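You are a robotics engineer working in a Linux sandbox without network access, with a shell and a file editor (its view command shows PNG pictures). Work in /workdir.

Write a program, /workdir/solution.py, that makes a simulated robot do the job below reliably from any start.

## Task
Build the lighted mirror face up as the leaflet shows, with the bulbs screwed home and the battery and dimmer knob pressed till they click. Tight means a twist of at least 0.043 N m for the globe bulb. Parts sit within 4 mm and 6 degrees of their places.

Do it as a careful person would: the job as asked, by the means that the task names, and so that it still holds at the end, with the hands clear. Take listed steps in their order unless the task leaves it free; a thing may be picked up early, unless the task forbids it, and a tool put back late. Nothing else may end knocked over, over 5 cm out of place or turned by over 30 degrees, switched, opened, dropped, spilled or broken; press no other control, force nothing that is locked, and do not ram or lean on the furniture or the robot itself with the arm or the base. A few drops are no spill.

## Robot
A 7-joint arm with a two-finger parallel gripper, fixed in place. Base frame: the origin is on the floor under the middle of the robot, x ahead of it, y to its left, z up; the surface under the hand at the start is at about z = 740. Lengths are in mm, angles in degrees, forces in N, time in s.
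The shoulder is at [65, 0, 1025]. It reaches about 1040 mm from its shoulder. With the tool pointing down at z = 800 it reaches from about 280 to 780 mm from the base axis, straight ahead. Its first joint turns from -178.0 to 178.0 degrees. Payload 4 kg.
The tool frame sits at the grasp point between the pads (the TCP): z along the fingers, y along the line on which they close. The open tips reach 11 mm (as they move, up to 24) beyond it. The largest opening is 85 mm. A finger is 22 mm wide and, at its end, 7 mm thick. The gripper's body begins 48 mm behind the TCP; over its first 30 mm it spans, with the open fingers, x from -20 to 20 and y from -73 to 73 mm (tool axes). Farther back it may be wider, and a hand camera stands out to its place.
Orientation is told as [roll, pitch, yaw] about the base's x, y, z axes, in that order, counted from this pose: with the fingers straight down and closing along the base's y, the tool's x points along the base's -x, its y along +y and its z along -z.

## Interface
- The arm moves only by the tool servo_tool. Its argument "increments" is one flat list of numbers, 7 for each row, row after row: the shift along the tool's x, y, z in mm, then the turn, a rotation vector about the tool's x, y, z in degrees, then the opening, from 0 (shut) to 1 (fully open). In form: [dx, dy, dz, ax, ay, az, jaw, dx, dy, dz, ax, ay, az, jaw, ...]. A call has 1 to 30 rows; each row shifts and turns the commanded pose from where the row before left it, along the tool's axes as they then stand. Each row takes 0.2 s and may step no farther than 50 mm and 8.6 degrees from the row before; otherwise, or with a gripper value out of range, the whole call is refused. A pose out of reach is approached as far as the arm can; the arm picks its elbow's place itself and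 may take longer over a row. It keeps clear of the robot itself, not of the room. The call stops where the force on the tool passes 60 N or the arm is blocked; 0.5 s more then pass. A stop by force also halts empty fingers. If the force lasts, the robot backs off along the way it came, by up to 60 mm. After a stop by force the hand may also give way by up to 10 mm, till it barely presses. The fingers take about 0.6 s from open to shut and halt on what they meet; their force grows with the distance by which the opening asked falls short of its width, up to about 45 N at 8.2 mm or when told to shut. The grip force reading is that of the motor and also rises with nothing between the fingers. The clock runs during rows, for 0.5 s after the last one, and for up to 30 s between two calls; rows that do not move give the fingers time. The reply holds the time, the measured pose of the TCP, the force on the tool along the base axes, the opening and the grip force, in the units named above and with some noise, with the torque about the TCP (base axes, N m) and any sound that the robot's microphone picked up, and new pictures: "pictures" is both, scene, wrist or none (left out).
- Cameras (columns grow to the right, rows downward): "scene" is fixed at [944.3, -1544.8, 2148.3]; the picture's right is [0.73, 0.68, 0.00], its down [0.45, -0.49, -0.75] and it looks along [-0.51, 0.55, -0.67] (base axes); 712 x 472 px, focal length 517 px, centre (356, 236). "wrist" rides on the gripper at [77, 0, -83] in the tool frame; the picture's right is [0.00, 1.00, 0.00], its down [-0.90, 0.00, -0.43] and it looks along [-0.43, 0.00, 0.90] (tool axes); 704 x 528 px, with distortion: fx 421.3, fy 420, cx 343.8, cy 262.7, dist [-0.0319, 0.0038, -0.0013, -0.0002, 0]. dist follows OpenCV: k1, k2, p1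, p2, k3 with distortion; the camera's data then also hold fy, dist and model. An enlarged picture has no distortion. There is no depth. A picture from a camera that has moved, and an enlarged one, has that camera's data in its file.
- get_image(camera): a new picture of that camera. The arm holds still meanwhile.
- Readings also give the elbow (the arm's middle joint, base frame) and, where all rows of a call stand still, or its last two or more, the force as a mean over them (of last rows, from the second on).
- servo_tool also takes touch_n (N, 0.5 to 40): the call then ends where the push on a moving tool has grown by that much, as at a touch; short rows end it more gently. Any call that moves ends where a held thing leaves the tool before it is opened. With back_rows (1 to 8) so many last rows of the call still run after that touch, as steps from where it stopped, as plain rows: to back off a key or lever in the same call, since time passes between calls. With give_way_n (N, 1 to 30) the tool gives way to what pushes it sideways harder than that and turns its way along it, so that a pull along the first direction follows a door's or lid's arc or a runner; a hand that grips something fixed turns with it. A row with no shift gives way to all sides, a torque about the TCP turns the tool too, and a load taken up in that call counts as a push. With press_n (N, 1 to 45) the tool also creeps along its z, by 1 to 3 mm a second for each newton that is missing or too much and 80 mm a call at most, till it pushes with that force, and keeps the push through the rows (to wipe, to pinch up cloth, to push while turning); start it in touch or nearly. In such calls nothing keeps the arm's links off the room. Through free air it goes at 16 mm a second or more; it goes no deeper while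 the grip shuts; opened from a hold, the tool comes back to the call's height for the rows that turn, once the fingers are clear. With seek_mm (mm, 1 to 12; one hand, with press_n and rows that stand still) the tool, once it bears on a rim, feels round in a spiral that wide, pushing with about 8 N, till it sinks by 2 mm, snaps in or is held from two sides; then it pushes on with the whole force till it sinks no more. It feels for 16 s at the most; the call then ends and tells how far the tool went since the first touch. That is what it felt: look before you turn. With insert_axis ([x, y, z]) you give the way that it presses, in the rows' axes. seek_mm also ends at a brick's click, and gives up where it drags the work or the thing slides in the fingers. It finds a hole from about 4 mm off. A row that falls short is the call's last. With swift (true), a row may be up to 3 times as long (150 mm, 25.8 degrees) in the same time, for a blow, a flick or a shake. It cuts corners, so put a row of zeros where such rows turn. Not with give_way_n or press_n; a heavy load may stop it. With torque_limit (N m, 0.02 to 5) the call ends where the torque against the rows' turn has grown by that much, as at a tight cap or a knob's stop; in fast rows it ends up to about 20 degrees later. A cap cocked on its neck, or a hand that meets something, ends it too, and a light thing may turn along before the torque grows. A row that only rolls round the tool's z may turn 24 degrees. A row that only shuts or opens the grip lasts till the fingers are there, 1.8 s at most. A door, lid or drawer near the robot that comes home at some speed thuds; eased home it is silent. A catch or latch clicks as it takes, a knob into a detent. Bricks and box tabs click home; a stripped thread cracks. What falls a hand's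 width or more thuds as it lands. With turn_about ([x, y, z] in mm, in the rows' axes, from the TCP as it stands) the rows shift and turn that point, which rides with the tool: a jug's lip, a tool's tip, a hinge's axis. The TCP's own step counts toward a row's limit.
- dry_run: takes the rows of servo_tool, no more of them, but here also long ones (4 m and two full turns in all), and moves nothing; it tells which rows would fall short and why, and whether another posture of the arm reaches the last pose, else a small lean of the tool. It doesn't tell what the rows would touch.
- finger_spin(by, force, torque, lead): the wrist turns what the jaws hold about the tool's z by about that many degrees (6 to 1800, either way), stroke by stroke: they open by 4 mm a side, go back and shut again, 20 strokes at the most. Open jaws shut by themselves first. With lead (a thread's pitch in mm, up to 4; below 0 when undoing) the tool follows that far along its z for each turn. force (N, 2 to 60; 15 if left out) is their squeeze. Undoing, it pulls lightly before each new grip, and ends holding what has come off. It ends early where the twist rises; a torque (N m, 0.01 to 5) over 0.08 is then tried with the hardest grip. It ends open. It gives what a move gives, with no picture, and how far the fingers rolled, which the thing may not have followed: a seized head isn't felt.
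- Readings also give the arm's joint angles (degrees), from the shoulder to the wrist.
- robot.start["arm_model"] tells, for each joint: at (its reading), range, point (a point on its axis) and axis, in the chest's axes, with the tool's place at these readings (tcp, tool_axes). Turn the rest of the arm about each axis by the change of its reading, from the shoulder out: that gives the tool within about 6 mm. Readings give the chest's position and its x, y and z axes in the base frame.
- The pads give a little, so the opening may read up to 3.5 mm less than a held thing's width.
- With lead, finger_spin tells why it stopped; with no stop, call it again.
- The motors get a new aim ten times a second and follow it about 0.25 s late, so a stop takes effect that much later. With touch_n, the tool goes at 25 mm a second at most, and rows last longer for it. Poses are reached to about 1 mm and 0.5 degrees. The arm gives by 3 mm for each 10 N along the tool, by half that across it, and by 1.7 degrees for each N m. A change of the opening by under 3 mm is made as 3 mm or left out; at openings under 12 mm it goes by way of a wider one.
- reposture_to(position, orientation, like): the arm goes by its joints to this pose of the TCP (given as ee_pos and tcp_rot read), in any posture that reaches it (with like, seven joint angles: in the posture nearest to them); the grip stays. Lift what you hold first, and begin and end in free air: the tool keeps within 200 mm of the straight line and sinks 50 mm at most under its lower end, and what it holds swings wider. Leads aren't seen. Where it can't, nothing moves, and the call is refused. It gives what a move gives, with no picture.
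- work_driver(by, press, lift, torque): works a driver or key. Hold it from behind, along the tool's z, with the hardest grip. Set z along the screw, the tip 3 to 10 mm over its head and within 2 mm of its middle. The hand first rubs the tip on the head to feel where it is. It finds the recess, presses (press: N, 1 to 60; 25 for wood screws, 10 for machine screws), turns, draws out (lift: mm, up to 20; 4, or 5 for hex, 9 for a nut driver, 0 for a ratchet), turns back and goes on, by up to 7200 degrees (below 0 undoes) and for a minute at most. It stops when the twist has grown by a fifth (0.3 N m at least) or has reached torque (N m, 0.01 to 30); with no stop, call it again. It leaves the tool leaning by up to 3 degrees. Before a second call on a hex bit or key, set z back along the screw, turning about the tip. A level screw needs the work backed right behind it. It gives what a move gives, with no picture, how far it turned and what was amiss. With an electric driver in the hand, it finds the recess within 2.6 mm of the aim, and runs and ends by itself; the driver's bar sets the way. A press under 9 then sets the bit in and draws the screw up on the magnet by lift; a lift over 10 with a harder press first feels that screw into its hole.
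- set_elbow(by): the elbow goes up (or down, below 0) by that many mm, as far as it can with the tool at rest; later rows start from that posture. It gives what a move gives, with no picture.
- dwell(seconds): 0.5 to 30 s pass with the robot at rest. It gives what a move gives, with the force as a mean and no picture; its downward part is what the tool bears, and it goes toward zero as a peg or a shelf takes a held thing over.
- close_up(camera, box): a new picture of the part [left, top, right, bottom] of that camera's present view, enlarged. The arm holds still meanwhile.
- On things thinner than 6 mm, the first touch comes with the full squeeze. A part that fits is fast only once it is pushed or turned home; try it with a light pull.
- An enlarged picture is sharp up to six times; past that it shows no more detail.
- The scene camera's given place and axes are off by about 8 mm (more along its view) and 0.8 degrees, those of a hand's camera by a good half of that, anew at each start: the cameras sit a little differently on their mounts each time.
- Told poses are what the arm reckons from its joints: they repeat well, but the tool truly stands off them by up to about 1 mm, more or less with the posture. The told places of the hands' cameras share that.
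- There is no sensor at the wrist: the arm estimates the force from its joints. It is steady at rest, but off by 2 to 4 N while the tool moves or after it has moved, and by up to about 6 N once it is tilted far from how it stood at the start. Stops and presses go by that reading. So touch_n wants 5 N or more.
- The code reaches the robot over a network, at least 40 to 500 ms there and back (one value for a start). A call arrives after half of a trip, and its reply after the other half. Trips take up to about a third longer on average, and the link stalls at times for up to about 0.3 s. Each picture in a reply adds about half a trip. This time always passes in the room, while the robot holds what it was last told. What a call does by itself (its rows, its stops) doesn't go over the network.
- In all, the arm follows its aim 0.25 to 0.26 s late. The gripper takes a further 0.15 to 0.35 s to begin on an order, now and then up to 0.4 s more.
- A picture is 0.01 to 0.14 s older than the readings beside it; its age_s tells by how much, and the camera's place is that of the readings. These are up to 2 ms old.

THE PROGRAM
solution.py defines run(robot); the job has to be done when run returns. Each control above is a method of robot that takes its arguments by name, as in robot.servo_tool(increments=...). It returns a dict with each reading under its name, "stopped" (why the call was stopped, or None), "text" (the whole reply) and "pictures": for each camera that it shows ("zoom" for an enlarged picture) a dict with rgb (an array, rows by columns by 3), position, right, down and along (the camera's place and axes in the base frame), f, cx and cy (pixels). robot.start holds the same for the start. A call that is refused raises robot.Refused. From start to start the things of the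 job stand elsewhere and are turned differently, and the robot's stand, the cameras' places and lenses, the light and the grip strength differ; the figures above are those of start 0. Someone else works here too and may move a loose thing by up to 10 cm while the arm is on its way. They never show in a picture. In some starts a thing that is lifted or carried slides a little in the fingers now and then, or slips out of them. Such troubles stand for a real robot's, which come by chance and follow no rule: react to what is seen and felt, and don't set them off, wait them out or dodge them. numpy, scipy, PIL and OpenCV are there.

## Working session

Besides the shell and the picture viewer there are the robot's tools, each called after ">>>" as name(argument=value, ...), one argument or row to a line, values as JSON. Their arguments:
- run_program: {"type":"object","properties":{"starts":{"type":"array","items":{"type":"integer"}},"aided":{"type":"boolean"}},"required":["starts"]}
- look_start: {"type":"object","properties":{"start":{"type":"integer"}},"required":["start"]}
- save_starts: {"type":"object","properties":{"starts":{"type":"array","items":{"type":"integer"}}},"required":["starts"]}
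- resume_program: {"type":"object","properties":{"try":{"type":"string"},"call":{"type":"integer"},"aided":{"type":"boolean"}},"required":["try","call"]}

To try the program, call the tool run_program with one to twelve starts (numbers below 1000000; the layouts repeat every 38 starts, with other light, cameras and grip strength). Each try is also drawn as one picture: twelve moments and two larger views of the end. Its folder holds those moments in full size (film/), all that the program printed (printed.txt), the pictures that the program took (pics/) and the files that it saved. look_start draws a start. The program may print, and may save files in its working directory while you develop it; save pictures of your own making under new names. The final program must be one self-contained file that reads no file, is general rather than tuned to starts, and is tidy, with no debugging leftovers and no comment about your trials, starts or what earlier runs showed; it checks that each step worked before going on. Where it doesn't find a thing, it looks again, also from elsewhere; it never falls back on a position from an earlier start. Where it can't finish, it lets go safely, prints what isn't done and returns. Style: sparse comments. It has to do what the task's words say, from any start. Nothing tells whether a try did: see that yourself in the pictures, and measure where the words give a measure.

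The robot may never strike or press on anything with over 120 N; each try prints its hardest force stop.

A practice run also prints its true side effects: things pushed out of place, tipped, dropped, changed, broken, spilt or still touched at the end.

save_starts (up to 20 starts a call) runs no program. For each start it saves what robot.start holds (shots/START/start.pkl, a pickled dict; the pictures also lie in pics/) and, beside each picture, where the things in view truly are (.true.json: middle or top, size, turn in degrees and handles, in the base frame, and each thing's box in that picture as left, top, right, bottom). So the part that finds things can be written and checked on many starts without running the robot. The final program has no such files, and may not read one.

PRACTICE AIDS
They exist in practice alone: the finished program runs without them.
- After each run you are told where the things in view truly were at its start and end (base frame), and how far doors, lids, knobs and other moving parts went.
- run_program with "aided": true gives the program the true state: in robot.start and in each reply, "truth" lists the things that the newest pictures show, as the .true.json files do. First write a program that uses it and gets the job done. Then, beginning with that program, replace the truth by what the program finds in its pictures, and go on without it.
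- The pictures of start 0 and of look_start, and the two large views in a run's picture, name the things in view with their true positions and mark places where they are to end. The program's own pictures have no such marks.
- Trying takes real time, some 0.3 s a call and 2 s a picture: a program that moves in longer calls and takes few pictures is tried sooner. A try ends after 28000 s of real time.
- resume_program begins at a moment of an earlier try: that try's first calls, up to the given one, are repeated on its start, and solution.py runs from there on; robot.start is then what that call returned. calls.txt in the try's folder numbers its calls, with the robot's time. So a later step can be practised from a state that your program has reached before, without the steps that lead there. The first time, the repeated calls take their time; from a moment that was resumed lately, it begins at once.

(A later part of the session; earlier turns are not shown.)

```bash
cd /workdir; cat src/a_geometry.py src/b_parts.py src/c_vision.py
```

```text
"""Builds the lighted mirror: battery, pane, trim rings, bulbs and dimmer knob, in the leaflet's order."""
from functools import cached_property
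from itertools import combinations, islice, product

import cv2
import numpy as np
from scipy.ndimage import map_coordinates
from scipy.optimize import least_squares
from scipy.spatial.transform import Rotation

X, Y, Z = np.eye(3)


class Trouble(Exception):
    pass


# ---------------------------------------------------------------- geometry (mm, degrees)

def norm(v):
    return np.linalg.norm(v, axis=-1)


def unit(v):
    return v / np.maximum(norm(v), 1e-9)[..., None]


def wrap(degrees):
    return (degrees + 180) % 360 - 180


def angle(a, b):
    return np.degrees(np.arctan2(norm(np.cross(a, b)), np.dot(a, b)))


def bearing(v):
    return np.degrees(np.arctan2(v[1], v[0]))


def toward(degrees):
    return np.array([np.cos(np.radians(degrees)), np.sin(np.radians(degrees)), 0])


def turn(vector):
    return Rotation.from_rotvec(vector, degrees=True).as_matrix()


def turn_of(R):
    return Rotation.from_matrix(R).as_rotvec(degrees=True)


def swing(a, b):
    """The shortest turn that takes direction a to b."""
    return unit(np.cross(a, b) + 1e-7 * X) * angle(a, b)


def hand(heading, lean=0, way=0):
    """Tool axes with the camera on the side `heading` and the fingers leaning toward `way`."""
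    return turn(lean * np.cross(toward(way), Z)) @ turn(heading * Z) @ np.diag([1, -1, -1])


def heading_and_tilt(R):
    tilt = swing(-Z, R[:, 2])
    return bearing(turn(-tilt) @ R[:, 0]), tilt


class Pose:
    def __init__(self, p=(0, 0, 0), R=np.eye(3)):
        self.p, self.R = np.array(p, float), R

    def __call__(self, points):
        return np.asarray(points) @ self.R.T + self.p

    def __matmul__(self, other):
        return Pose(self(other.p), self.R @ other.R)

    def local(self, points):
        return (points - self.p) @ self.R

    def inverse(self):
        return Pose(-self.p @ self.R, self.R.T)

    def moved(self, shift):
        return Pose(self.p + shift, self.R)

    def back(self, distance):
        return self.moved(-distance * self.R[:, 2])


# A curve is an array of (point, tangent) pairs.

def circle(r, at, count=32):
    t = np.arange(count) * 2 * np.pi / count
    out = np.c_[np.cos(t), np.sin(t), 0 * t]
    return np.stack([r * out + at, np.cross(Z, out)], 1)


def line(a, b, count):
    points = np.linspace(a, b, count + 2)[1:-1]
    return np.stack([points, np.tile(unit(np.subtract(b, a)), (count, 1))], 1)


def polygon(corners, z, step):
    ends = np.c_[corners, np.full(len(corners), z)].astype(float)
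    return np.concatenate([line(a, b, max(2, int(norm(b - a) / step))) for a, b in zip(ends, np.roll(ends, 1, 0))])


def rectangle(x0, x1, y0, y1, z, step):
    return polygon([(x0, y0), (x1, y0), (x1, y1), (x0, y1)], z, step)


NO_CURVE = np.zeros((0, 2, 3))


class Box:
    def __init__(self, x0, x1, y0, y1, z0, z1):
        self.middle = np.array([x1 + x0, y1 + y0, z1 + z0]) / 2
        self.half = np.array([x1 - x0, y1 - y0, z1 - z0]) / 2

    def distance(self, q):
        d = np.abs(q - self.middle) - self.half
        return norm(np.maximum(d, 0)) + np.minimum(d.max(-1), 0)

    def silhouette(self, eye):
        return NO_CURVE


class Hollowed(Box):
    def __init__(self, body, *holes):
        self.body, self.holes = body, holes

    def distance(self, q):
        return np.max([self.body.distance(q), *[-hole.distance(q) for hole in self.holes]], axis=0)


class Ball:
    def __init__(self, r, at=(0, 0, 0)):
        self.r, self.at = r, np.array(at)

    def distance(self, q):
        return norm(q - self.at) - self.r

    def silhouette(self, eye):
        k = self.r / norm(eye - self.at)
        return circle(self.r * np.sqrt(1 - k * k), self.r * k * Z, 48) @ turn(swing(Z, eye - self.at)).T + [self.at, 0 * Z]


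class Cone:
    """A cut cone or cylinder along z, hollow if it has a bore."""

    def __init__(self, r0, z0, r1, z1, bore=0, at=(0, 0)):
        self.r0, self.z0, self.r1, self.z1, self.bore, self.at = r0, z0, r1, z1, bore, np.array([*at, 0])
        self.outward, self.upward = unit(np.array([z1 - z0, r0 - r1]))

    def distance(self, q):
        r, z = norm((q - self.at)[..., :2]), q[..., 2]
        side = (r - self.r0) * self.outward + (z - self.z0) * self.upward
        if self.bore:
            side = np.maximum(side, self.bore - r)
        cap = np.maximum(self.z0 - z, z - self.z1)
        return np.hypot(np.maximum(side, 0), np.maximum(cap, 0)) + np.minimum(np.maximum(side, cap), 0)

    def silhouette(self, eye):
        eye = eye - self.at
        cosine = (self.r0 - self.upward / self.outward * (eye[2] - self.z0)) / max(norm(eye[:2]), 1e-6)
        if abs(cosine) > 0.95 or angle(eye, Z) < 12:
            return NO_CURVE
        ways = [toward(bearing(eye) + side * np.degrees(np.arccos(cosine))) for side in (1, -1)]
        count = int((self.z1 - self.z0) / 3) + 1
        return np.concatenate([line(self.at + self.r0 * w + self.z0 * Z, self.at + self.r1 * w + self.z1 * Z, count)
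                               for w in ways])


class Thread(Cone):
    """Too shiny to show a steady outline."""

    def silhouette(self, eye):
        return NO_CURVE

# ---------------------------------------------------------------- the parts of the kit

class Shape:
    def __init__(self, name, size, solids, edges, spheres=()):
        self.name, self.size, self.solids = name, size, solids
        self.edges = np.concatenate([NO_CURVE, *edges])
        self.spheres = np.array([(*p, 0) for p in self.edges[::3, 0]] + list(spheres))


SOCKETS = [(x, y) for x in (-105, 105) for y in (68, 0, -68)]
SOCKET_TOP, GLOBE_HOME, PANE_THICKNESS = 22, 44, 3
SHAFT, POCKET = (0, -74), (0, 10)
POCKET_RIM = np.add(POCKET, [(36, 23.5), (15, 23.5), (15, 43), (-15, 43), (-15, 23.5), (-36, 23.5),
                             (-36, -23.5), (-15, -23.5), (-15, -43), (15, -43), (15, -23.5), (36, -23.5)])
TRAY_HOLES = [(x, y, 0) for x in (-70, 0, 70) for y in (-35, 35)]


# Flat parts have their origin in the middle of their top, small parts in their middle, the bulb in its globe's.
HOUSING = Shape('housing', 170,
                [Hollowed(Box(-125, 125, -95, 95, -40, 0), Box(-36, 36, -13.5, 33.5, -18, 9), Box(-15, 15, -33, 53, -18, 9)),
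                 Cone(6, 0, 6, 3, at=SHAFT), Cone(3, 3, 3, 10.4, at=SHAFT), Cone(3, 10.4, 1.8, 12.4, at=SHAFT),
                 *[Cone(10.5, 0, 10.5, SOCKET_TOP, at=s) for s in SOCKETS]],
                [rectangle(-125, 125, -95, 95, 0, 14), polygon(POCKET_RIM, 0, 7),
                 circle(6, (*SHAFT, 3), 12), circle(1.8, (*SHAFT, 12.4), 6),
                 *[circle(r, (*s, z), 16) for s in SOCKETS for r, z in ((10.5, 0), (10.1, 21.9), (7.85, 22.2))]])
PANE = Shape('pane', 180, [Box(-140, 140, -110, 110, -PANE_THICKNESS, 0)],
             [rectangle(-140, 140, -110, 110, 0, 10), circle(7.4, (*SHAFT, 0), 12),
              *[circle(11.5, (*s, 0), 20) for s in SOCKETS]])
TRAY = Shape('tray', 110, [Box(-90, 90, -55, 55, -15, 0)],
             [rectangle(-90, 90, -55, 55, 0, 10), *[circle(7.75, h, 12) for h in TRAY_HOLES]])
# In the tray's frame: the mat, the pane's rails, and the space beyond the end of the bench.
BOARD = Shape('board', 2000, [Box(-695, 185, -220, 80, -21, -15), Box(-627, -475, -117, -9, -15, 9),
                              Box(-999, -860, -999, 999, -99, 999)], [])
LEAFLET = Shape('leaflet', 400, [Box(-212, 212, 0, 305, -200, 0)], [rectangle(-212, 212, 0, 305, 0, 10)])
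BATTERY = Shape('battery', 45, [Box(-35, 35, -22.5, 22.5, -8, 8)],
                [rectangle(-34.6, 34.6, -22.1, 22.1, 7.6, 4), rectangle(-15.3, 15.3, -17.3, 17.3, 8.1, 3)])
RING = Shape('ring', 20, [Cone(17.5, -7, 17.5, 7, bore=12)],
             [circle(r, z * Z) for r in (17.5, 12) for z in (7, -7)])
KNOB = Shape('knob', 16, [Cone(12.9, -8, 12.9, 6.8), Cone(12.9, 6.8, 11.7, 8)],
             [circle(12.9, 6.8 * Z), circle(12.9, -7 * Z), circle(11.7, 8 * Z, 16)])
BULB = Shape('bulb', 36, [Ball(18.8), Cone(10.2, -21.8, 15.8, -10.5), Thread(6.6, -35, 6.6, -21.8)],
             [circle(10.1, -21.8 * Z)], [(0, 0, 0, 19), (0, 0, -25, 6.6), (0, 0, -29.5, 6.6)])
GLOBE = Shape('globe', 20, BULB.solids[:1], [])
SOCKET = Shape('socket', 25, [Cone(10.5, 0, 10.5, SOCKET_TOP)], [circle(10.5, 0 * Z), circle(10.5, 21 * Z)])
KIT = {BATTERY: 1, BULB: 6, RING: 6, KNOB: 1}


class Thing:
    def __init__(self, shape, pose):
        self.shape, self.pose = shape, pose

    def distance(self, points):
        q = self.pose.local(points)
        return np.min([solid.distance(q) for solid in self.shape.solids], axis=0)

    def gap(self, other):
        return (other.distance(self.pose(self.shape.spheres[:, :3])) - self.shape.spheres[:, 3]).min()

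    def outline(self, eye, others=()):
        """Its edges and silhouettes that show from `eye`, in its own frame."""
        curve = np.concatenate([self.shape.edges, *[s.silhouette(self.pose.local(eye)) for s in self.shape.solids]])
        points = self.pose(curve[:, 0])
        rays = unit(eye - points)
        blockers = [self, *[t for t in others if t is not self and t.may_hide(self, eye)]]
        travelled, hidden = np.full(len(points), 0.8), np.zeros(len(points), bool)
        for _ in range(22):
            gap = np.min([t.distance(points + rays * travelled[:, None]) for t in blockers], axis=0)
            hidden |= gap < -0.2
            travelled = np.minimum(travelled + np.maximum(gap, 1.2), norm(eye - points))
        return curve[~hidden]

    def may_hide(self, other, eye):
        way = np.linspace(other.pose.p, eye, 12)
        return self.distance(way).min() < other.shape.size + 15


class Assembly(Thing):
    """A host and parts that are built onto it, as one rigid thing."""

    def __init__(self, host, parts):
        super().__init__(host.shape, host.pose)
        self.members = [Thing(t.shape, host.pose.inverse() @ t.pose) for t in [host, *parts]]

    def outline(self, eye, others=()):
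        eye, back = self.pose.local(eye), self.pose.inverse()
        others = [*self.members, *[Thing(t.shape, back @ t.pose) for t in others]]
        return np.concatenate([t.outline(eye, others) @ t.pose.R.T + [t.pose.p, 0 * Z] for t in self.members])


def fingertip(width):
    """How far the fingertips reach beyond the TCP at this opening."""
    return np.sqrt(57.5 ** 2 - (width / 2 - 5.5) ** 2) - 33


def finger(width, side):
    """Spheres (x, y, z, r) that fill one finger with its linkage."""
    y, tip = width / 2, fingertip(width)
    swung = np.radians(39 - 46 * width / 85)
    knuckle = np.array([30.6 + 31.7 * np.cos(swung), -83.5 + 31.7 * np.sin(swung)])
    joint = np.array([y + 25.5, tip - 51])
    spheres = [(x, y + dy, tip - dz, 1.5) for x in (-9.5, -3, 3, 9.5) for dy in (1.5, 6) for dz in (1.5, 7, 13, 20, 28)]
    spheres += [(x, y + dy, tip - dz, r) for x in (-6, 6) for dy, dz, r in ((7, 24, 5), (9, 33, 7), (16, 43, 8))]
    spheres += [(x, *yz, 8) for x in (-6, 6) for yz in np.linspace(joint, knuckle, 4)]
    spheres += [(x, *yz, 8) for x in (-12, 12) for yz in np.linspace((y + 7.5, tip - 44), (13, -77), 4)]
    return np.array(spheres) * (1, side, 1, 1)


WRIST = np.array([(0, y, -72, 22) for y in (-20, 0, 20)] + [(0, 0, -z, 46) for z in range(112, 340, 28)]
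                 + [(79, 0, -90, 22), (55, 0, -112, 16)] + [(55, y, -185, 24) for y in (-30, 0, 30)], float)


def gripper(width):
    return np.concatenate([finger(width, 1), finger(width, -1), WRIST])


HAND = Shape('hand', 340, [], [], gripper(22))


# ---------------------------------------------------------------- seeing

def camera_pose(picture):
    axes = np.array([picture['right'], picture['down'], picture['along']], float).T
    return Pose(picture['position'], Rotation.from_matrix(axes).as_matrix())


class Camera:
    """The wrist camera's told place on the tool, and the correction found for it."""

    def __init__(self, mount):
        self.mount, self.correction, self.doubt = mount, Pose(), 5


class View:
    def __init__(self, picture, camera, width):
        self.camera, self.width, self.told = camera, width, camera_pose(picture)
        self.tool = self.told @ camera.mount.inverse()
        self.rgb = picture['rgb']
        self.focal = np.array([picture['f'], picture.get('fy', picture['f'])])
        self.centre = np.array([picture['cx'], picture['cy']]) - 0.5
        self.lens = np.array(picture.get('dist', np.zeros(5)), float)
        self.mask_fingers(camera.doubt)

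    @property
    def pose(self):
        return self.told @ self.camera.correction

    def project(self, points, pose=None):
        q = (pose or self.pose).local(points)
        depth = np.maximum(q[..., 2], 1)
        x, y = np.clip(q[..., 0] / depth, -2, 2), np.clip(q[..., 1] / depth, -2, 2)
        k1, k2, p1, p2, k3 = self.lens
        r = x * x + y * y
        g = 1 + r * (k1 + r * (k2 + r * k3)) + 2 * (p1 * y + p2 * x)
        return np.stack([x * g + p2 * r, y * g + p1 * r], -1) * self.focal + self.centre

    def cast(self, pixels, z):
        """Where these pixels' rays meet the level z."""
        flat = cv2.undistortPoints(((pixels - self.centre) / self.focal).reshape(-1, 1, 2), np.eye(3), self.lens)[:, 0]
        rays = np.c_[flat, np.ones(len(flat))] @ self.pose.R.T
        return self.pose.p + rays * (z - self.pose.p[2]) / np.minimum(rays[:, 2:], -1e-3)

    def frames(self, point, margin=0):
        uv = self.project(point)
        return (uv > -margin).all() and (uv < np.add(self.rgb.shape[1::-1], margin)).all()

    def scale(self, point):
        return self.focal[0] / max(self.pose.local(point)[2], 50)

    def mask_fingers(self, margin):
        mask = np.zeros(self.rgb.shape[:2], np.uint8)
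        mask[3:-3, 3:-3] = 1
        corners = np.array(list(product((-1, 1), repeat=3)))
        for side in (1, -1):
            spheres = finger(self.width, side)
            for part in (spheres[:44], spheres[42:46], spheres[44:][spheres[44:, 2] > -50]):
                points = (part[:, None, :3] + corners * (part[:, 3, None, None] + margin)).reshape(-1, 3)
                cv2.fillConvexPoly(mask, cv2.convexHull(self.project(self.tool(points)).astype(np.int32)), 0)
        self.clear = mask.astype(bool)

    def pixel(self, uv):
        rows, columns = self.rgb.shape[:2]
        return np.clip(uv[..., 1] + 0.5, 0, rows - 1).astype(int), np.clip(uv[..., 0] + 0.5, 0, columns - 1).astype(int)

    def colours(self, points):
        pixels = self.pixel(self.project(points))
        return self.rgb[pixels][self.clear[pixels]].astype(float)

    def slopes(self, blur):
        """Colour gradients along x and y, relative to the brightness nearby."""
        image = cv2.GaussianBlur(self.rgb.astype(np.float32), (0, 0), blur)
        level = cv2.GaussianBlur(image.mean(2), (0, 0), 3)[..., None] + 50
        return [cv2.Sobel(image, -1, dx, 1 - dx) * (blur / 8) / level for dx in (1, 0)]

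    @cached_property
    def sharp(self):
        return np.dstack(self.slopes(0.8)).astype(np.float16)

    @cached_property
    def grain(self):
        """Per pixel, the edge direction doubled, as a complex number that is small where there is no clear edge."""
        gx, gy = self.slopes(1.1)
        xx, yy, xy = (gx * gx).sum(2), (gy * gy).sum(2), (gx * gy).sum(2)
        field = np.dstack([xx - yy, 2 * xy]) / (xx + yy + 0.025 ** 2)[..., None]
        return cv2.GaussianBlur(field, (0, 0), 0.8).view(np.complex64)[..., 0] * self.clear

    def trace(self, pose, curve):
        """Pixels and normals of a curve."""
        uv = self.project(pose(curve[:, 0]))
        along = unit(self.project(pose(curve[:, 0] + 0.05 * curve[:, 1])) - uv)
        return uv, along[:, ::-1] * (1, -1)

    def edges(self, uv, normals, reach):
        """Along each normal the likeliest edge within about `reach` pixels: its offset and its clearness, 0 to 1."""
        steps = np.arange(-np.ceil(2 * reach + 1), np.ceil(2 * reach + 1.1), 0.5)
        spots = uv[:, None] + normals[:, None] * steps[:, None]
        corner = np.floor(spots)
        share, g = spots - corner, 0
        for offset in product((0, 1), repeat=2):
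            g = g + self.sharp[self.pixel(corner + offset)] * np.prod(np.where(offset, share, 1 - share), -1)[..., None]
        nx, ny = normals.T[:, :, None, None]
        across, along = norm(g[..., :3] * nx + g[..., 3:] * ny), norm(g[..., :3] * ny - g[..., 3:] * nx)
        a, b, c = across[:, :-2], across[:, 1:-1], across[:, 2:]
        strength = np.maximum(b - 1.5 * along[:, 1:-1], 0) * ((b >= a) & (b > c))
        clearness = strength ** 2 / (strength ** 2 + 0.02 ** 2)
        offsets = steps[1:-1] + 0.25 * (a - c) / np.minimum(a - 2 * b + c, -1e-9)
        best = np.arange(len(uv)), (clearness * strength ** 0.25 * np.exp(-0.5 * (steps[1:-1] / reach) ** 2)).argmax(1)
        return np.clip(offsets[best], -99, 99), clearness[best]


def shown(thing, view, others=()):
    curve = thing.outline(view.pose.p, others)
    return curve[view.clear[view.pixel(view.project(thing.pose(curve[:, 0])))]]


def scan(thing, views, shifts, others=()):
    """How well the thing's outline meets the views' edges after each of these small shifts, up to 1."""
    total, seen, most = 0, 0, 1
    for view in views:
        curve = thing.outline(view.pose.p, others)
        uv, normals = view.trace(thing.pose, curve)
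        drift = np.array([view.trace(thing.pose.moved(axis), curve)[0] - uv for axis in (X, Y, Z)], np.float32)
        pixels = view.pixel(np.tensordot(shifts.astype(np.float32), drift, 1) + uv.astype(np.float32))
        total = total + (view.grain[pixels] @ np.conj((normals @ [1, 1j]) ** 2).astype(np.complex64)).real
        seen, most = seen + view.clear[pixels].sum(1), max(most, len(curve))
    return total / np.maximum(seen, 0.7 * most)


def sightings(shape, view, places, floor):
    """The spots, best first, within 30 mm of these poses where the shape's outline scores above `floor`."""
    found = []
    for place in places:
        if view.frames(place.p, 30 * view.scale(place.p)):
            shifts = grid(31, np.clip(2.4 / view.scale(place.p), 1, 2))
            scores = scan(Thing(shape, place), [view], shifts @ place.R.T)
            found += [(scores[i], place.moved(place.R @ shifts[i])) for i in np.argsort(-scores)[:60] if scores[i] > floor]
    kept = []
    for score, pose in sorted(found, key=lambda f: -f[0]):
        if all(norm(pose.p - other.p) > 14 for _, other in kept):
            kept.append((score, pose))
    return kept


def grid(reach, step):
    ticks = np.arange(-(reach // step), reach // step + 1) * step
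    return np.array(list(product(ticks, ticks, [0])), float)


def matches(thing, view, curve, reach):
    uv, normals = view.trace(thing.pose, curve)
    offsets, clearness = view.edges(uv, normals, reach)
    return uv + normals * offsets[:, None], normals, clearness


def fit(thing, views, shift, spin, others=(), reach=2.5, free_camera=False):
    """Pull the thing's outline onto the edges within about `reach` mm.

    `shift` and `spin` say how far it is likely to be off, along and about its own axes.
    """
    start, camera = thing.pose, views[0].camera
    spread = np.r_[np.broadcast_to(shift, 3), np.broadcast_to(spin, 3), [5, 5, 5, 1, 1, 1] * free_camera]
    x = np.zeros(len(spread))

    def settle(x):
        d = x * spread
        thing.pose = start @ Pose(d[:3], turn(d[3:6]))
        if free_camera:
            camera.correction = Pose(d[6:9], turn(d[9:]))

    def misses(x):
        settle(x)
        return np.concatenate([((view.project(thing.pose(curve[:, 0])) - spots) * normals).sum(1) * weights
                               for view, curve, spots, normals, weights in pairs] + [0.5 * x])

    for stage, share in enumerate((1, 0.7, 0.5, 0.3, 0.2, 0.15)):
        if stage in (0, 3):
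            curves = [shown(thing, view, others) for view in views]
        pairs = []
        for view, curve in zip(views, curves):
            pixels = max(reach * share * view.scale(thing.pose.p), 1.2)
            spots, normals, clearness = matches(thing, view, curve, pixels)
            miss = ((view.project(thing.pose(curve[:, 0])) - spots) * normals).sum(1)
            pairs.append((view, curve, spots, normals, np.sqrt(clearness / (1 + (1.5 * miss / pixels) ** 2))))
        x = least_squares(misses, x, max_nfev=3).x
        settle(x)
    return agreement(thing, views, others)


def support(thing, views, others=(), slack=0.25):
    """For each visible point of the thing's outline, how well it lies on an edge, 0 to 1."""
    shares = []
    for view in views:
        pixels = 0.6 + slack * view.scale(thing.pose.p)
        offsets, clearness = view.edges(*view.trace(thing.pose, shown(thing, view, others)), pixels)
        shares.append(clearness * np.exp(-0.5 * (offsets / pixels) ** 2))
    return np.concatenate(shares)


def agreement(thing, views, others=(), slack=0.25):
    shares = support(thing, views, others, slack)
    return shares.sum() / max(len(shares), 30)
```

```bash
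cd /workdir; cat src/d_arm.py src/e_find.py src/f_bench.py
```

```text
# ---------------------------------------------------------------- the arm

SHOULDER = np.array([60, 0, 1025])
UPPER_ARM, FOREARM, WRIST_TO_TCP = 421, 314, 309.5


def roll(pose):
    """About what the last joint reads at this pose."""
    return wrap(heading_and_tilt(pose.R)[0] - bearing(pose.back(WRIST_TO_TCP).p - SHOULDER))


def ease(pose):
    """How far the pose is from the limits of reach and wrist bend, in about degrees; below 0 it is beyond them."""
    span = pose.back(WRIST_TO_TCP).p - SHOULDER
    length = norm(span)
    room = min(UPPER_ARM + FOREARM - 2 - length, length - 255) / 2
    if room < 0:
        return room
    bend = np.degrees(np.arccos((FOREARM ** 2 + length ** 2 - UPPER_ARM ** 2) / (2 * FOREARM * length)))
    forearm = turn(bend * unit(np.cross(Z, span))) @ span
    return min(room, 115 - angle(forearm, pose.R[:, 2]))


class Arm:
    def __init__(self, robot):
        self.robot, self.jaw, self.clicks = robot, 85, 0
        self.note(robot.start)

    def note(self, reply):
        R = Rotation.from_euler('xyz', reply['tcp_rot'], degrees=True).as_matrix() @ np.diag([-1, 1, -1])
        self.reply, self.pose, self.width = reply, Pose(reply['ee_pos'], R), reply['grip_width']
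        self.clicks += 'heard: snap' in reply.get('text', '')
        return reply

    def rows(self, path, step, sweep, start=None):
        rows, here = [], start or self.pose
        for goal in path:
            shift, spin = goal.p - here.p, turn_of(here.R.T @ goal.R)
            n = int(max(norm(shift) / step, norm(spin) / sweep)) + 1
            rows += [[*(shift / n @ here.R @ turn(spin * k / n)), *(spin / n), self.jaw / 85] for k in range(n)]
            here = goal
        return rows

    def send(self, rows, **options):
        for i in range(0, len(rows), 30):
            reply = self.note(self.robot.servo_tool(increments=np.ravel(rows[i:i + 30]).tolist(), **options))
            if reply['stopped'] or 'out of reach' in reply['text']:
                return False
        return True

    def move(self, *path, step=45, sweep=8, start=None, **options):
        """Go through these poses in straight lines; tells whether it got to the end."""
        return self.send(self.rows(path, step, sweep, start), **options)

    def stay(self, count=1, **options):
        return self.send([[0] * 6 + [self.jaw / 85]] * count, **options)

    @property
    def holding(self):
        return self.width > self.jaw + 1.5

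    def grip(self, jaw):
        self.jaw = jaw
        self.stay()

    def reaches(self, path):
        rows = self.rows(path, 400, 45)
        if len(rows) > 30:
            return False
        try:
            return 'every row is in reach' in self.robot.dry_run(increments=np.ravel(rows).tolist())['text']
        except self.robot.Refused:
            return False

    def glides(self, goal, rise):
        """Arched paths to the goal, turning the hand one way round or the other, the likelier first."""
        (h0, tilt0), (h1, tilt1) = heading_and_tilt(self.pose.R), heading_and_tilt(goal.R)
        now = self.reply['joint angles'][6]
        now += wrap(roll(self.pose) - now)
        ends = [roll(goal)] + [roll(goal) - np.sign(roll(goal)) * 360] * int(abs(roll(goal)) > 130)
        for end in sorted(ends, key=lambda e: abs(e) + abs(e - now) / 4):
            sweep = end - now + wrap(h1 - h0 - end + now)
            n = int(max(norm(goal.p - self.pose.p) / 70, abs(sweep) / 25, norm(tilt1 - tilt0) / 15, 3 * (rise > 0))) + 1
            yield [Pose(self.pose.p + t * (goal.p - self.pose.p) + rise * min(1, 4 * t, 4 - 4 * t) * Z,
                        turn(tilt0 + t * (tilt1 - tilt0)) @ hand(h0 + t * sweep)) for t in np.arange(1, n + 1) / n]


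# ---------------------------------------------------------------- finding things

TABLE = 740
CELLS = list(product(range(-510, 600, 60), range(-210, 340, 60)))


def mat_middle(views):
    """Roughly where the teal mat lies within reach, or None."""
    for view in views:
        r, g, b = cv2.GaussianBlur(view.rgb, (0, 0), 1).astype(float).transpose(2, 0, 1)
        pixels = np.argwhere((g > 1.12 * r + 4) & (b > 0.98 * r) & (b < 1.15 * g))[:, ::-1]
        if len(pixels) > 100:
            spots = view.cast(pixels, TABLE)
            spots = spots[norm(spots[:, :2]) < 1000]
            if len(spots) > 100:
                return np.percentile(spots, (5, 95), axis=0).mean(0)


def disc(centre, r, R=np.eye(3)):
    return np.concatenate([circle(k * r, 0 * Z, int(20 * k))[:, 0] for k in (0.3, 0.65, 1)]) @ R.T + centre


def find_housing(view, level):
    """The housing, told by its pattern of dark sockets on white."""
    below = view.cast(view.centre[None], level)[0]
    sockets = []
    for _, pose in sightings(SOCKET, view, [Pose(below + cell) for cell in grid(360, 60)], 0.4):
        body, around = view.colours(disc(pose(11 * Z), 6)), view.colours(pose(circle(19, 0 * Z)[:, 0]))
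        if len(body) and len(around) and np.median(body) < 0.55 * np.median(around.min(1)):
            sockets.append(pose.p)
    sockets, model, guesses = np.array(sockets[:14]), np.c_[SOCKETS, np.zeros(6)], []
    for (a, b), (m, n) in product(combinations(sockets, 2), product(model, model)):
        if abs(norm(b - a) / max(norm(n - m), 1) - 1) < 0.08:
            R = turn((bearing(b - a) - bearing(n - m)) * Z)
            pose = Pose((a + b - R @ (m + n)) / 2, R)
            misses = norm(pose(model)[:, None] - sockets).min(1)
            if (misses < 9).sum() >= 4 and R[:, 1] @ (pose.p - SHOULDER) > 0:
                guesses.append((np.minimum(misses, 9).sum(), pose))
    for _, pose in sorted(guesses, key=lambda g: g[0])[:3]:
        housing = Thing(HOUSING, pose)
        if fit(housing, [view], 10, (1, 1, 3), reach=6) > 0.5:
            return housing


def find_large(shape, views, hint, reach, yaws, others):
    """The best match of a large outline around `hint`, with its agreement."""
    views = sorted(views, key=lambda view: -len(shown(Thing(shape, hint), view)))[:6]
    shifts, best = grid(30, 2), (-1, hint)
    for cell, yaw in product(grid(reach, 60), yaws):
        place = Pose(hint.p + cell, turn(yaw * Z) @ hint.R)
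        scores = scan(Thing(shape, place), views, shifts)
        best = max(best, (scores.max(), place.moved(shifts[scores.argmax()])), key=lambda b: b[0])
    thing = Thing(shape, best[1])
    fit(thing, views, 4, 1, others, reach=4)
    return thing, agreement(thing, views, others, 0.8)


def coloured_like(shape, pose, view):
    """Bulbs are evenly light, the knob is evenly dark, the battery is blue, and a ring is none of these."""
    spots = {KNOB: disc(8 * Z, 9), BATTERY: np.r_[disc((27, 0, 8), 6), disc((-27, 0, 8), 6)]}.get(shape, disc(0, 13))
    colours = view.colours(pose(spots))
    if len(colours) < 10:
        return False
    typical, (dim, bright) = np.median(colours, 0), np.percentile(colours.mean(1), (15, 85))
    light = dim > max(100, 0.65 * bright) and typical.min() > 0.6 * typical.max()
    dark = bright < min(170, 1.6 * dim + 8) and typical.min() > 0.5 * typical.max()
    return {BULB: light, KNOB: dark, BATTERY: blue(typical), RING: not light}[shape]


def blue(rgb):
    return (rgb[..., 2] > 1.3 * rgb[..., 0] + 5) & (rgb[..., 2] > 1.13 * rgb[..., 1] + 3)


def guesses(shape, view, frame, cells):
    """Scored poses at which one picture suggests this kind of part, on a floor 6 mm above `frame` or on `frame` itself."""
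    if shape is BATTERY:
        mask = cv2.morphologyEx(blue(cv2.blur(view.rgb, (3, 3))).astype(np.uint8), cv2.MORPH_CLOSE, np.ones((5, 5)))
        blobs, _ = cv2.findContours(cv2.dilate(mask * view.clear, np.ones((3, 3))), cv2.RETR_EXTERNAL, cv2.CHAIN_APPROX_NONE)
        for blob in filter(lambda b: cv2.contourArea(b) > 150, blobs):
            middle, sides, yaw = cv2.minAreaRect(view.cast(blob[:, 0], frame.p[2] + 20)[:, :2].astype(np.float32))
            if min(sides) > 20 and max(sides) < 110:
                yield sides[0] * sides[1], Pose((*middle, frame.p[2] + 13), turn((yaw + 90 * (sides[1] > sides[0])) * Z))
    else:
        places = [frame @ Pose((*cell, 31 if shape is BULB else 12)) for cell in cells]
        yield from sightings(GLOBE if shape is BULB else shape, view, places, 0.55)


def best_views(thing, views, others):
    views = [view for view in views if view.frames(thing.pose.p, 10)]
    return sorted(views, key=lambda v: -len(shown(thing, v, others)) * v.scale(thing.pose.p))[:4]


def neck_score(bulb, views):
    """Evidence for the neck where it sticks out beside the globe: edges around it, the globe's colour within."""
    total = 0
    for view in views:
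        eye = bulb.pose.local(view.pose.p)
        curve = np.concatenate([BULB.edges[::2], BULB.solids[1].silhouette(eye)])
        curve = curve[norm(np.cross(curve[:, 0], unit(eye))) > 20]
        uv, normals = view.trace(bulb.pose, curve)
        total += (view.grain[view.pixel(uv)] @ np.conj((normals @ [1, 1j]) ** 2)).real
        rim = unit(curve[:, 0] - np.outer(curve[:, 0] @ unit(eye), unit(eye))) * 16.5
        inner, outer = (view.pixel(view.project(bulb.pose(points))) for points in (rim, curve[:, 0] * (0.8, 0.8, 0.97)))
        change = norm(view.rgb[inner].astype(float) - view.rgb[outer]) / (norm(view.rgb[inner].astype(float)) + 30)
        total -= (np.clip(4 * change - 0.3, 0, 1) * view.clear[outer]).sum()
    return total


def cap_score(bulb, views):
    """Evidence for the cap: the picture is busy wherever it would show."""
    cap, total = np.concatenate([circle(4.5, -z * Z, 8)[:, 0] for z in range(24, 35, 2)]), 0
    for view in views:
        eye = unit(bulb.pose.local(view.pose.p))
        pixels = view.pixel(view.project(bulb.pose(cap[(norm(np.cross(cap, eye)) > 22) | (cap @ eye > 0)])))
        slope = norm(view.sharp[pixels].astype(float))
        total += ((slope ** 2 / (slope ** 2 + 0.025 ** 2) - 0.4) * view.clear[pixels]).sum()
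    return total


def evidence(thing, views, others, slack=0.25):
    return (support(thing, views, others, slack) - 0.3).sum()


def best_fit(shape, poses, views, others, reach):
    """Slide the shape from each of these poses onto the edges; the one that ends up best."""
    shifts, tries = grid(reach, 1), [Thing(shape, pose) for pose in poses]
    for attempt in tries:
        attempt.pose = attempt.pose.moved(shifts[(scan(attempt, views, shifts, others) - 0.003 * norm(shifts)).argmax()])
    tries = sorted(tries, key=lambda t: -evidence(t, views, others, 1))[:2]
    for attempt in tries:
        spin = 0.5 if shape in (GLOBE, BULB) and attempt.pose.R[2, 2] > 0.99 else 6
        fit(attempt, views, 2, (spin, spin, 6 if shape is BATTERY else 0.01), others)
    best = max(tries, key=lambda t: evidence(t, views, others))
    if shape in (GLOBE, BULB):
        return best.pose
    level = Thing(shape, Pose(best.pose.p, turn(bearing(best.pose.R[:, 0]) * Z)))
    fit(level, views, 2, (0.01, 0.01, 2 if shape is BATTERY else 0.01), others)
    say('   level', shape.name, best.pose.p, angle(best.pose.R[:, 2], Z), evidence(best, views, others), evidence(level, views, others), len(support(best, views, others)))
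    return (level if evidence(level, views, others) > 0.85 * evidence(best, views, others) else best).pose


def refine(thing, views, others, reach, depth):
    """Fit a small part that is within about `reach` mm sideways and `depth` mm in height of its pose."""
    others, poses = [t for t in others if t is not thing], [thing.pose.moved(z * Z) for z in range(-depth, depth + 1, 3)]
    if thing.shape is BULB:
        centre, reach = best_fit(GLOBE, [Pose(pose.p) for pose in poses], views, others, reach).p, 5
        poses = [Pose(centre + z * Z, R) for R in bulb_turns(centre, views, others) for z in (0, -4)]
    thing.pose = best_fit(thing.shape, poses, views, others, reach)
    return confirmed(thing, views, others)


def bulb_turns(centre, views, others):
    """The likeliest ways for a bulb to point, given the centre of its globe."""
    for thing in others:
        if thing.shape is TRAY and norm(np.add(TRAY_HOLES, 22 * Z) - thing.pose.local(centre)).min() < 7:
            return [np.eye(3)]
    bulbs = [Thing(BULB, Pose(centre, turn(a * Z) @ turn(tilt * Y))) for tilt in (68, 98, 145, 165) for a in range(0, 360, 8)]
    bulbs.sort(key=lambda b: -neck_score(b, views) - cap_score(b, views) / 2)
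    cap_up, lying = [b.pose.R for b in bulbs[:3] if b.pose.R[2, 2] < -0.5], [b for b in bulbs if b.pose.R[2, 2] > -0.5][:8]
    way = bearing(max(lying, key=lambda b: evidence(b, views, others, 0.6)).pose.R[:, 2])
    return cap_up + [turn(way * Z) @ turn(tilt * Y) for tilt in (68, 84, 100, 120)]


def confirmed(thing, views, others):
    score = agreement(thing, views, others)
    return score * (score > 0.42) * any(coloured_like(thing.shape, thing.pose, view) for view in views)


def find_small(shape, views, floors, known):
    """Parts of this kind that are not among the known things, the clearest first."""
    found, hints = [], [(*g, view) for view in views for floor in floors for g in guesses(shape, view, *floor)]
    for _, pose, view in sorted(hints, key=lambda hint: -hint[0]):
        others = known + [thing for _, thing in found]
        ray = np.linspace(pose.p, view.pose.p, 60)
        if coloured_like(shape, pose, view) and all(
                norm(ray - t.pose.p).min() > 17 if t.shape in KIT else t.distance(ray[1:]).min() > 0 for t in others):
            thing = Thing(shape, pose)
            score = refine(thing, best_views(thing, views, others), others, 14, 15 if shape is BULB else 3)
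            if score and all((t.shape is TRAY or thing.gap(t) > -5) and norm(t.pose.p - thing.pose.p) > 24 for t in others):
                found.append((score, thing))
    return [thing for _, thing in sorted(found, key=lambda f: -f[0])]

# ---------------------------------------------------------------- moving and looking about the bench

SURVEY = [(-300, -20), (-190, -150), (10, -150), (190, -130), (380, -130), (400, 110), (220, 130)]
OUTSKIRTS = [(-30, 140), (-270, 150), (-480, 100), (-480, -150), (540, -130), (540, 100), (450, 280), (280, 290)]


class Bench:
    def __init__(self, robot):
        self.robot, self.arm = robot, Arm(robot)
        self.camera = Camera(self.arm.pose.inverse() @ camera_pose(robot.start['pictures']['wrist']))
        self.things, self.loose, self.built, self.held = [], [], [], None
        self.table, self.dropped, self.failed_grips = TABLE, False, set()

    def but(self, *excluded):
        return [thing for thing in self.things if thing not in excluded]

    def gaps(self, poses, width, things, load=None):
        """For each tool pose, the least distance of the hand and its load from these things and the table."""
        spheres = gripper(width)
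        if load:
            spheres = np.r_[spheres, np.c_[load.pose(load.shape.spheres[:, :3]), load.shape.spheres[:, 3]]]
        points = np.array([pose(spheres[:, :3]) for pose in poses])
        least = (points[..., 2] - spheres[:, 3]).min(1) - self.table
        for thing in things:
            near = norm(points - thing.pose.p) < thing.shape.size + spheres[:, 3] + 40
            distances = np.full(near.shape, np.inf)
            distances[near] = thing.distance(points[near])
            least = np.minimum(least, (distances - spheres[:, 3]).min(1))
        return least

    def route(self, goal, then=()):
        """A clear path to the goal from which the poses `then` are in reach too, or None."""
        width = max(self.arm.width, self.arm.jaw)
        needed = min(25, self.gaps([self.arm.pose, goal], width, self.things, self.held).min() - 3)
        for rise in (0, 50, 110, 180):
            for path in self.arm.glides(goal, rise):
                halves = [Pose((a.p + b.p) / 2, b.R) for a, b in zip([self.arm.pose, *path], path)]
                if self.gaps(path + halves, width, self.things, self.held).min() > needed:
                    if self.arm.reaches([*path, *then]):
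                        return path

    def travel(self, *goals):
        """Go to the first of these poses that has a clear path."""
        for goal in goals:
            path = self.route(goal)
            if path:
                return self.follow(*path)
        raise Trouble('no clear path')

    def follow(self, *path, **options):
        if not self.arm.move(*path, **options):
            raise Trouble(self.arm.reply['stopped'] or 'a pose was out of reach')

    def snap(self):
        return View(self.robot.get_image(camera='wrist')['pictures']['wrist'], self.camera, self.arm.width)

    def aimed(self, spot, R, distance, rise=0.12):
        """The tool pose with these axes whose camera sees the spot a little above the picture's middle."""
        mount = self.camera.mount
        return Pose(spot - R @ (mount.p + distance * mount.R @ (0, -rise, 1)), R)

    def roomy(self, poses):
        return [p for p in poses if ease(p) > 3 and self.gaps([p], 85, self.things, self.held)[0] > 25]

    def look(self, spot, distance, swivel=0, lean=25):
        """A picture of the spot from above, or None if there is no place to take it from."""
        out = bearing(spot - SHOULDER)
        poses = [self.aimed(spot, hand(out + swivel, lean + more, out), distance * farther)
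                 for farther in (1, 1.2) for more in (0, 10, 20, -12, 30)]
        for pose in self.roomy(poses)[:3]:
            path = self.route(pose)
            if path:
                self.follow(*path)
                return self.snap()

    def close_looks(self, spot, thing):
        """Two pictures, from side by side, of a small thing at this spot."""
        out = bearing(spot - SHOULDER)
        around = disc(spot + 8 * Z, 16)
        for distance, swivel, lean in product((210, 260, 330), (0, -50, 50), (15, 28, 40, 52, 2)):
            middle = self.aimed(spot, hand(out + swivel, lean, out), distance)
            pair = sorted([middle.moved(s * 0.21 * distance * middle.R[:, 1]) for s in (1, -1)],
                          key=lambda p: norm(p.p - self.arm.pose.p))
            sight = np.concatenate([np.linspace(around, p(self.camera.mount.p), 24)[2:] for p in pair])
            if len(self.roomy(pair)) < 2 or any(t.distance(sight).min() < 0 for t in self.things if t is not thing):
                continue
            path = self.route(pair[0], pair[1:])
            if path:
                self.follow(*path)
                first = self.snap()
                self.follow(pair[1])
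                return [first, self.snap()]
        raise Trouble(f'no view of the {thing.shape.name}')

    def seek_housing(self):
        pictures = self.robot.start['pictures']
        guess = mat_middle([View(pictures[name], self.camera, 85) for name in ('scene', 'wrist')])
        spots = [r * toward(a) + TABLE * Z for a in range(-150, 180, 25) for r in (450, 680)]
        guess = self.arm.pose.p * (1, 1, 0) + TABLE * Z if guess is None else guess
        for spot in [guess, *sorted(spots, key=lambda s: norm(s - guess))]:
            view = self.look(spot, 400)
            housing = view and find_housing(view, TABLE + 46)
            if housing:
                return housing, view
        raise Trouble('the housing was not found')

    def explore(self):
        """Find the housing, calibrate the camera on it, and map what stands around it."""
        self.housing, first = self.seek_housing()
        self.housing.pose.R = turn(bearing(self.housing.pose.R[:, 0]) * Z)
        say('housing', self.housing.pose.p, bearing(self.housing.pose.R[:, 0]))
        self.things, self.loose = [self.housing], []
        views = [self.look(self.housing.pose.p, *how) for how in ((300, 80, 12), (290, 20, 35), (280, -30, 0), (300, -85, 20))]
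        views = [first, *filter(None, views)]
        for reach in (9, 4, 2):
            score = fit(self.housing, views, 10, (0.01, 0.01, 3), reach=reach, free_camera=True)
        if abs(self.housing.pose.p[2] - 46 - TABLE) < 3:
            self.housing.pose.p[2] = TABLE + 46
            for reach in (4, 2):
                score = fit(self.housing, views, (2, 2, 0.01), (0.01, 0.01, 1), reach=reach, free_camera=True)
        say('calibrated', score, self.housing.pose.p, self.camera.correction.p, turn_of(self.camera.correction.R))
        if score < 0.5 or len(views) < 4:
            raise Trouble('the camera could not be calibrated')
        self.camera.doubt, self.table = 0.6, self.housing.pose.p[2] - 46
        for view in views:
            view.mask_fingers(self.camera.doubt)
        self.frame = Pose(self.housing.pose.p * (1, 1, 0) + self.table * Z, self.housing.pose.R)
        self.things.append(Thing(LEAFLET, self.frame @ Pose((0, 140, 0), turn(60 * X))))
        views += self.survey(SURVEY)
        self.things.pop()
        self.tray = self.locate(TRAY, views, (255, 35, 21), 0, (-2, 0, 2))
        self.things.append(Thing(BOARD, self.tray.pose))
        self.locate(LEAFLET, views, (-20, 160, 3), 60, range(-12, 13, 2))
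        self.pane = self.locate(PANE, views, (-295, -25, 33), 0, range(-4, 5, 2))
        self.take_stock([first, *views[-len(SURVEY):]])
        for shape in KIT:
            while self.missing(shape) and self.search(shape, self.arm.pose.p, 1):
                pass

    def stock(self, shape):
        return [thing for thing in self.loose if thing.shape is shape]

    def missing(self, shape):
        return KIT[shape] - sum(thing.shape is shape for thing in [*self.things, self.held] if thing)

    def forget(self, thing):
        self.things.remove(thing)
        self.loose.remove(thing)

    def take_stock(self, views):
        """Bring the loose parts up to date with these pictures."""
        floors = [(self.frame, CELLS)]
        if self.dropped:
            floors += [(top.pose.moved(-6 * Z), grid(120, 60)[:, :2]) for top in (self.housing, self.pane)]
        for thing in list(self.loose):
            plain = [v for v in views if len(shown(thing, v, self.things)) > 0.8 * len(thing.outline(v.pose.p))]
            if plain and support(thing, plain, self.things, 1.5).mean() < 0.45:
                say('gone', self.told(thing))
                self.forget(thing)
        for shape in filter(self.missing, KIT):
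            found = find_small(shape, views, floors, self.things)[:self.missing(shape)]
            self.things += found
            self.loose += found
            say('found', *[self.told(t) for t in found])

    def search(self, shape, near, rounds):
        """Look around, from `near` outward, until one more part of this kind is known; tells whether it is."""
        near, wanted, views = self.frame.local(near)[:2], len(self.stock(shape)) + 1, []
        for swivel in (25, -45, 70)[:rounds]:
            for spot in sorted([near, near + (0, 50), *SURVEY, *OUTSKIRTS], key=lambda s: norm(s - near)):
                views = views[-1:] + self.survey([spot], swivel)
                self.take_stock(views)
                if len(self.stock(shape)) >= wanted:
                    return True
        return False

    def track(self, host, views, load=None, spin=0.01):
        """Follow a small shift of the housing or tray; tells whether it was seen."""
        parts, shifts = self.built * (host is self.housing), grid(5, 0.5)
        others, whole = [*self.but(host, *parts), *filter(None, [load])], Assembly(host, parts)
        whole.pose = whole.pose.moved(shifts[scan(whole, views, shifts, others).argmax()])
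        score = fit(whole, views, (1, 1, 0.01), (0.01, 0.01, spin), others, reach=1.2)
        say('track', host.shape.name, score, whole.pose.p - host.pose.p)
        if score < 0.35:
            return False
        self.displace(host, whole.pose)
        firm = Assembly(host, [part for part in parts if part.shape is BULB])
        score = fit(firm, views, (0.7, 0.7, 0.01), 0.01, others + [part for part in parts if part.shape is not BULB], reach=1.2)
        say('   firm', score, firm.pose.p - host.pose.p, self.told(firm), bearing(firm.pose.R[:, 0]))
        self.displace(host, firm.pose)
        return True

    def displace(self, host, pose):
        change, host.pose = pose @ host.pose.inverse(), pose
        for part in self.built * (host is self.housing):
            part.pose = change @ part.pose

    def overviews(self, thing, distance):
        looks = [self.look(thing.pose((x, -30, 0)), distance, swivel) for x, swivel in ((35, -20), (-35, 20))]
        if not any(looks):
            raise Trouble(f'no view of the {thing.shape.name}')
        return list(filter(None, looks))

    def refind(self, host):
        """Measure the housing or tray from above, wherever it has got to."""
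        views = self.overviews(host, 360)
        if not self.track(host, views, spin=1):
            top = self.pane if host is self.housing and self.pane in self.built else host
            seen, score = find_large(top.shape, views, top.pose, 120, range(-30, 31, 3), [])
            if score > 0.4:
                self.displace(host, Pose((*seen.pose.p[:2], host.pose.p[2]), turn(bearing(seen.pose.R[:, 0]) * Z)))
            if not self.track(host, self.overviews(host, 300), spin=1):
                raise Trouble(f'the {host.shape.name} was not found again')

    def survey(self, spots, swivel=0):
        return list(filter(None, [self.look(self.frame((*spot, 0)), 365, swivel) for spot in spots]))

    def level(self, thing, z, views):
        """Fit a flat thing that is known to lie level at this height."""
        thing.pose = Pose((*thing.pose.p[:2], z), turn(bearing(thing.pose.R[:, 0]) * Z))
        fit(thing, views, (2, 2, 0.01), (0.01, 0.01, 1), self.things)

    def locate(self, shape, views, usual, slope, yaws):
        """Find a large thing, first near where it belongs beside the housing, then with new pictures farther around."""
        hint = self.frame @ Pose(usual, turn(slope * X))
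        for reach in (60, 180):
            thing, score = find_large(shape, views, hint, reach, yaws, self.things)
            say(shape.name, score, self.frame.local(thing.pose.p), turn_of(hint.R.T @ thing.pose.R))
            if score > 0.4:
                if not slope:
                    self.level(thing, hint.p[2], views)
                self.things.append(thing)
                return thing
            views = views + self.survey([np.add(usual[:2], d) for d in ((-90, -40), (90, -40))], 30)
        raise Trouble(f'the {shape.name} was not found')
```

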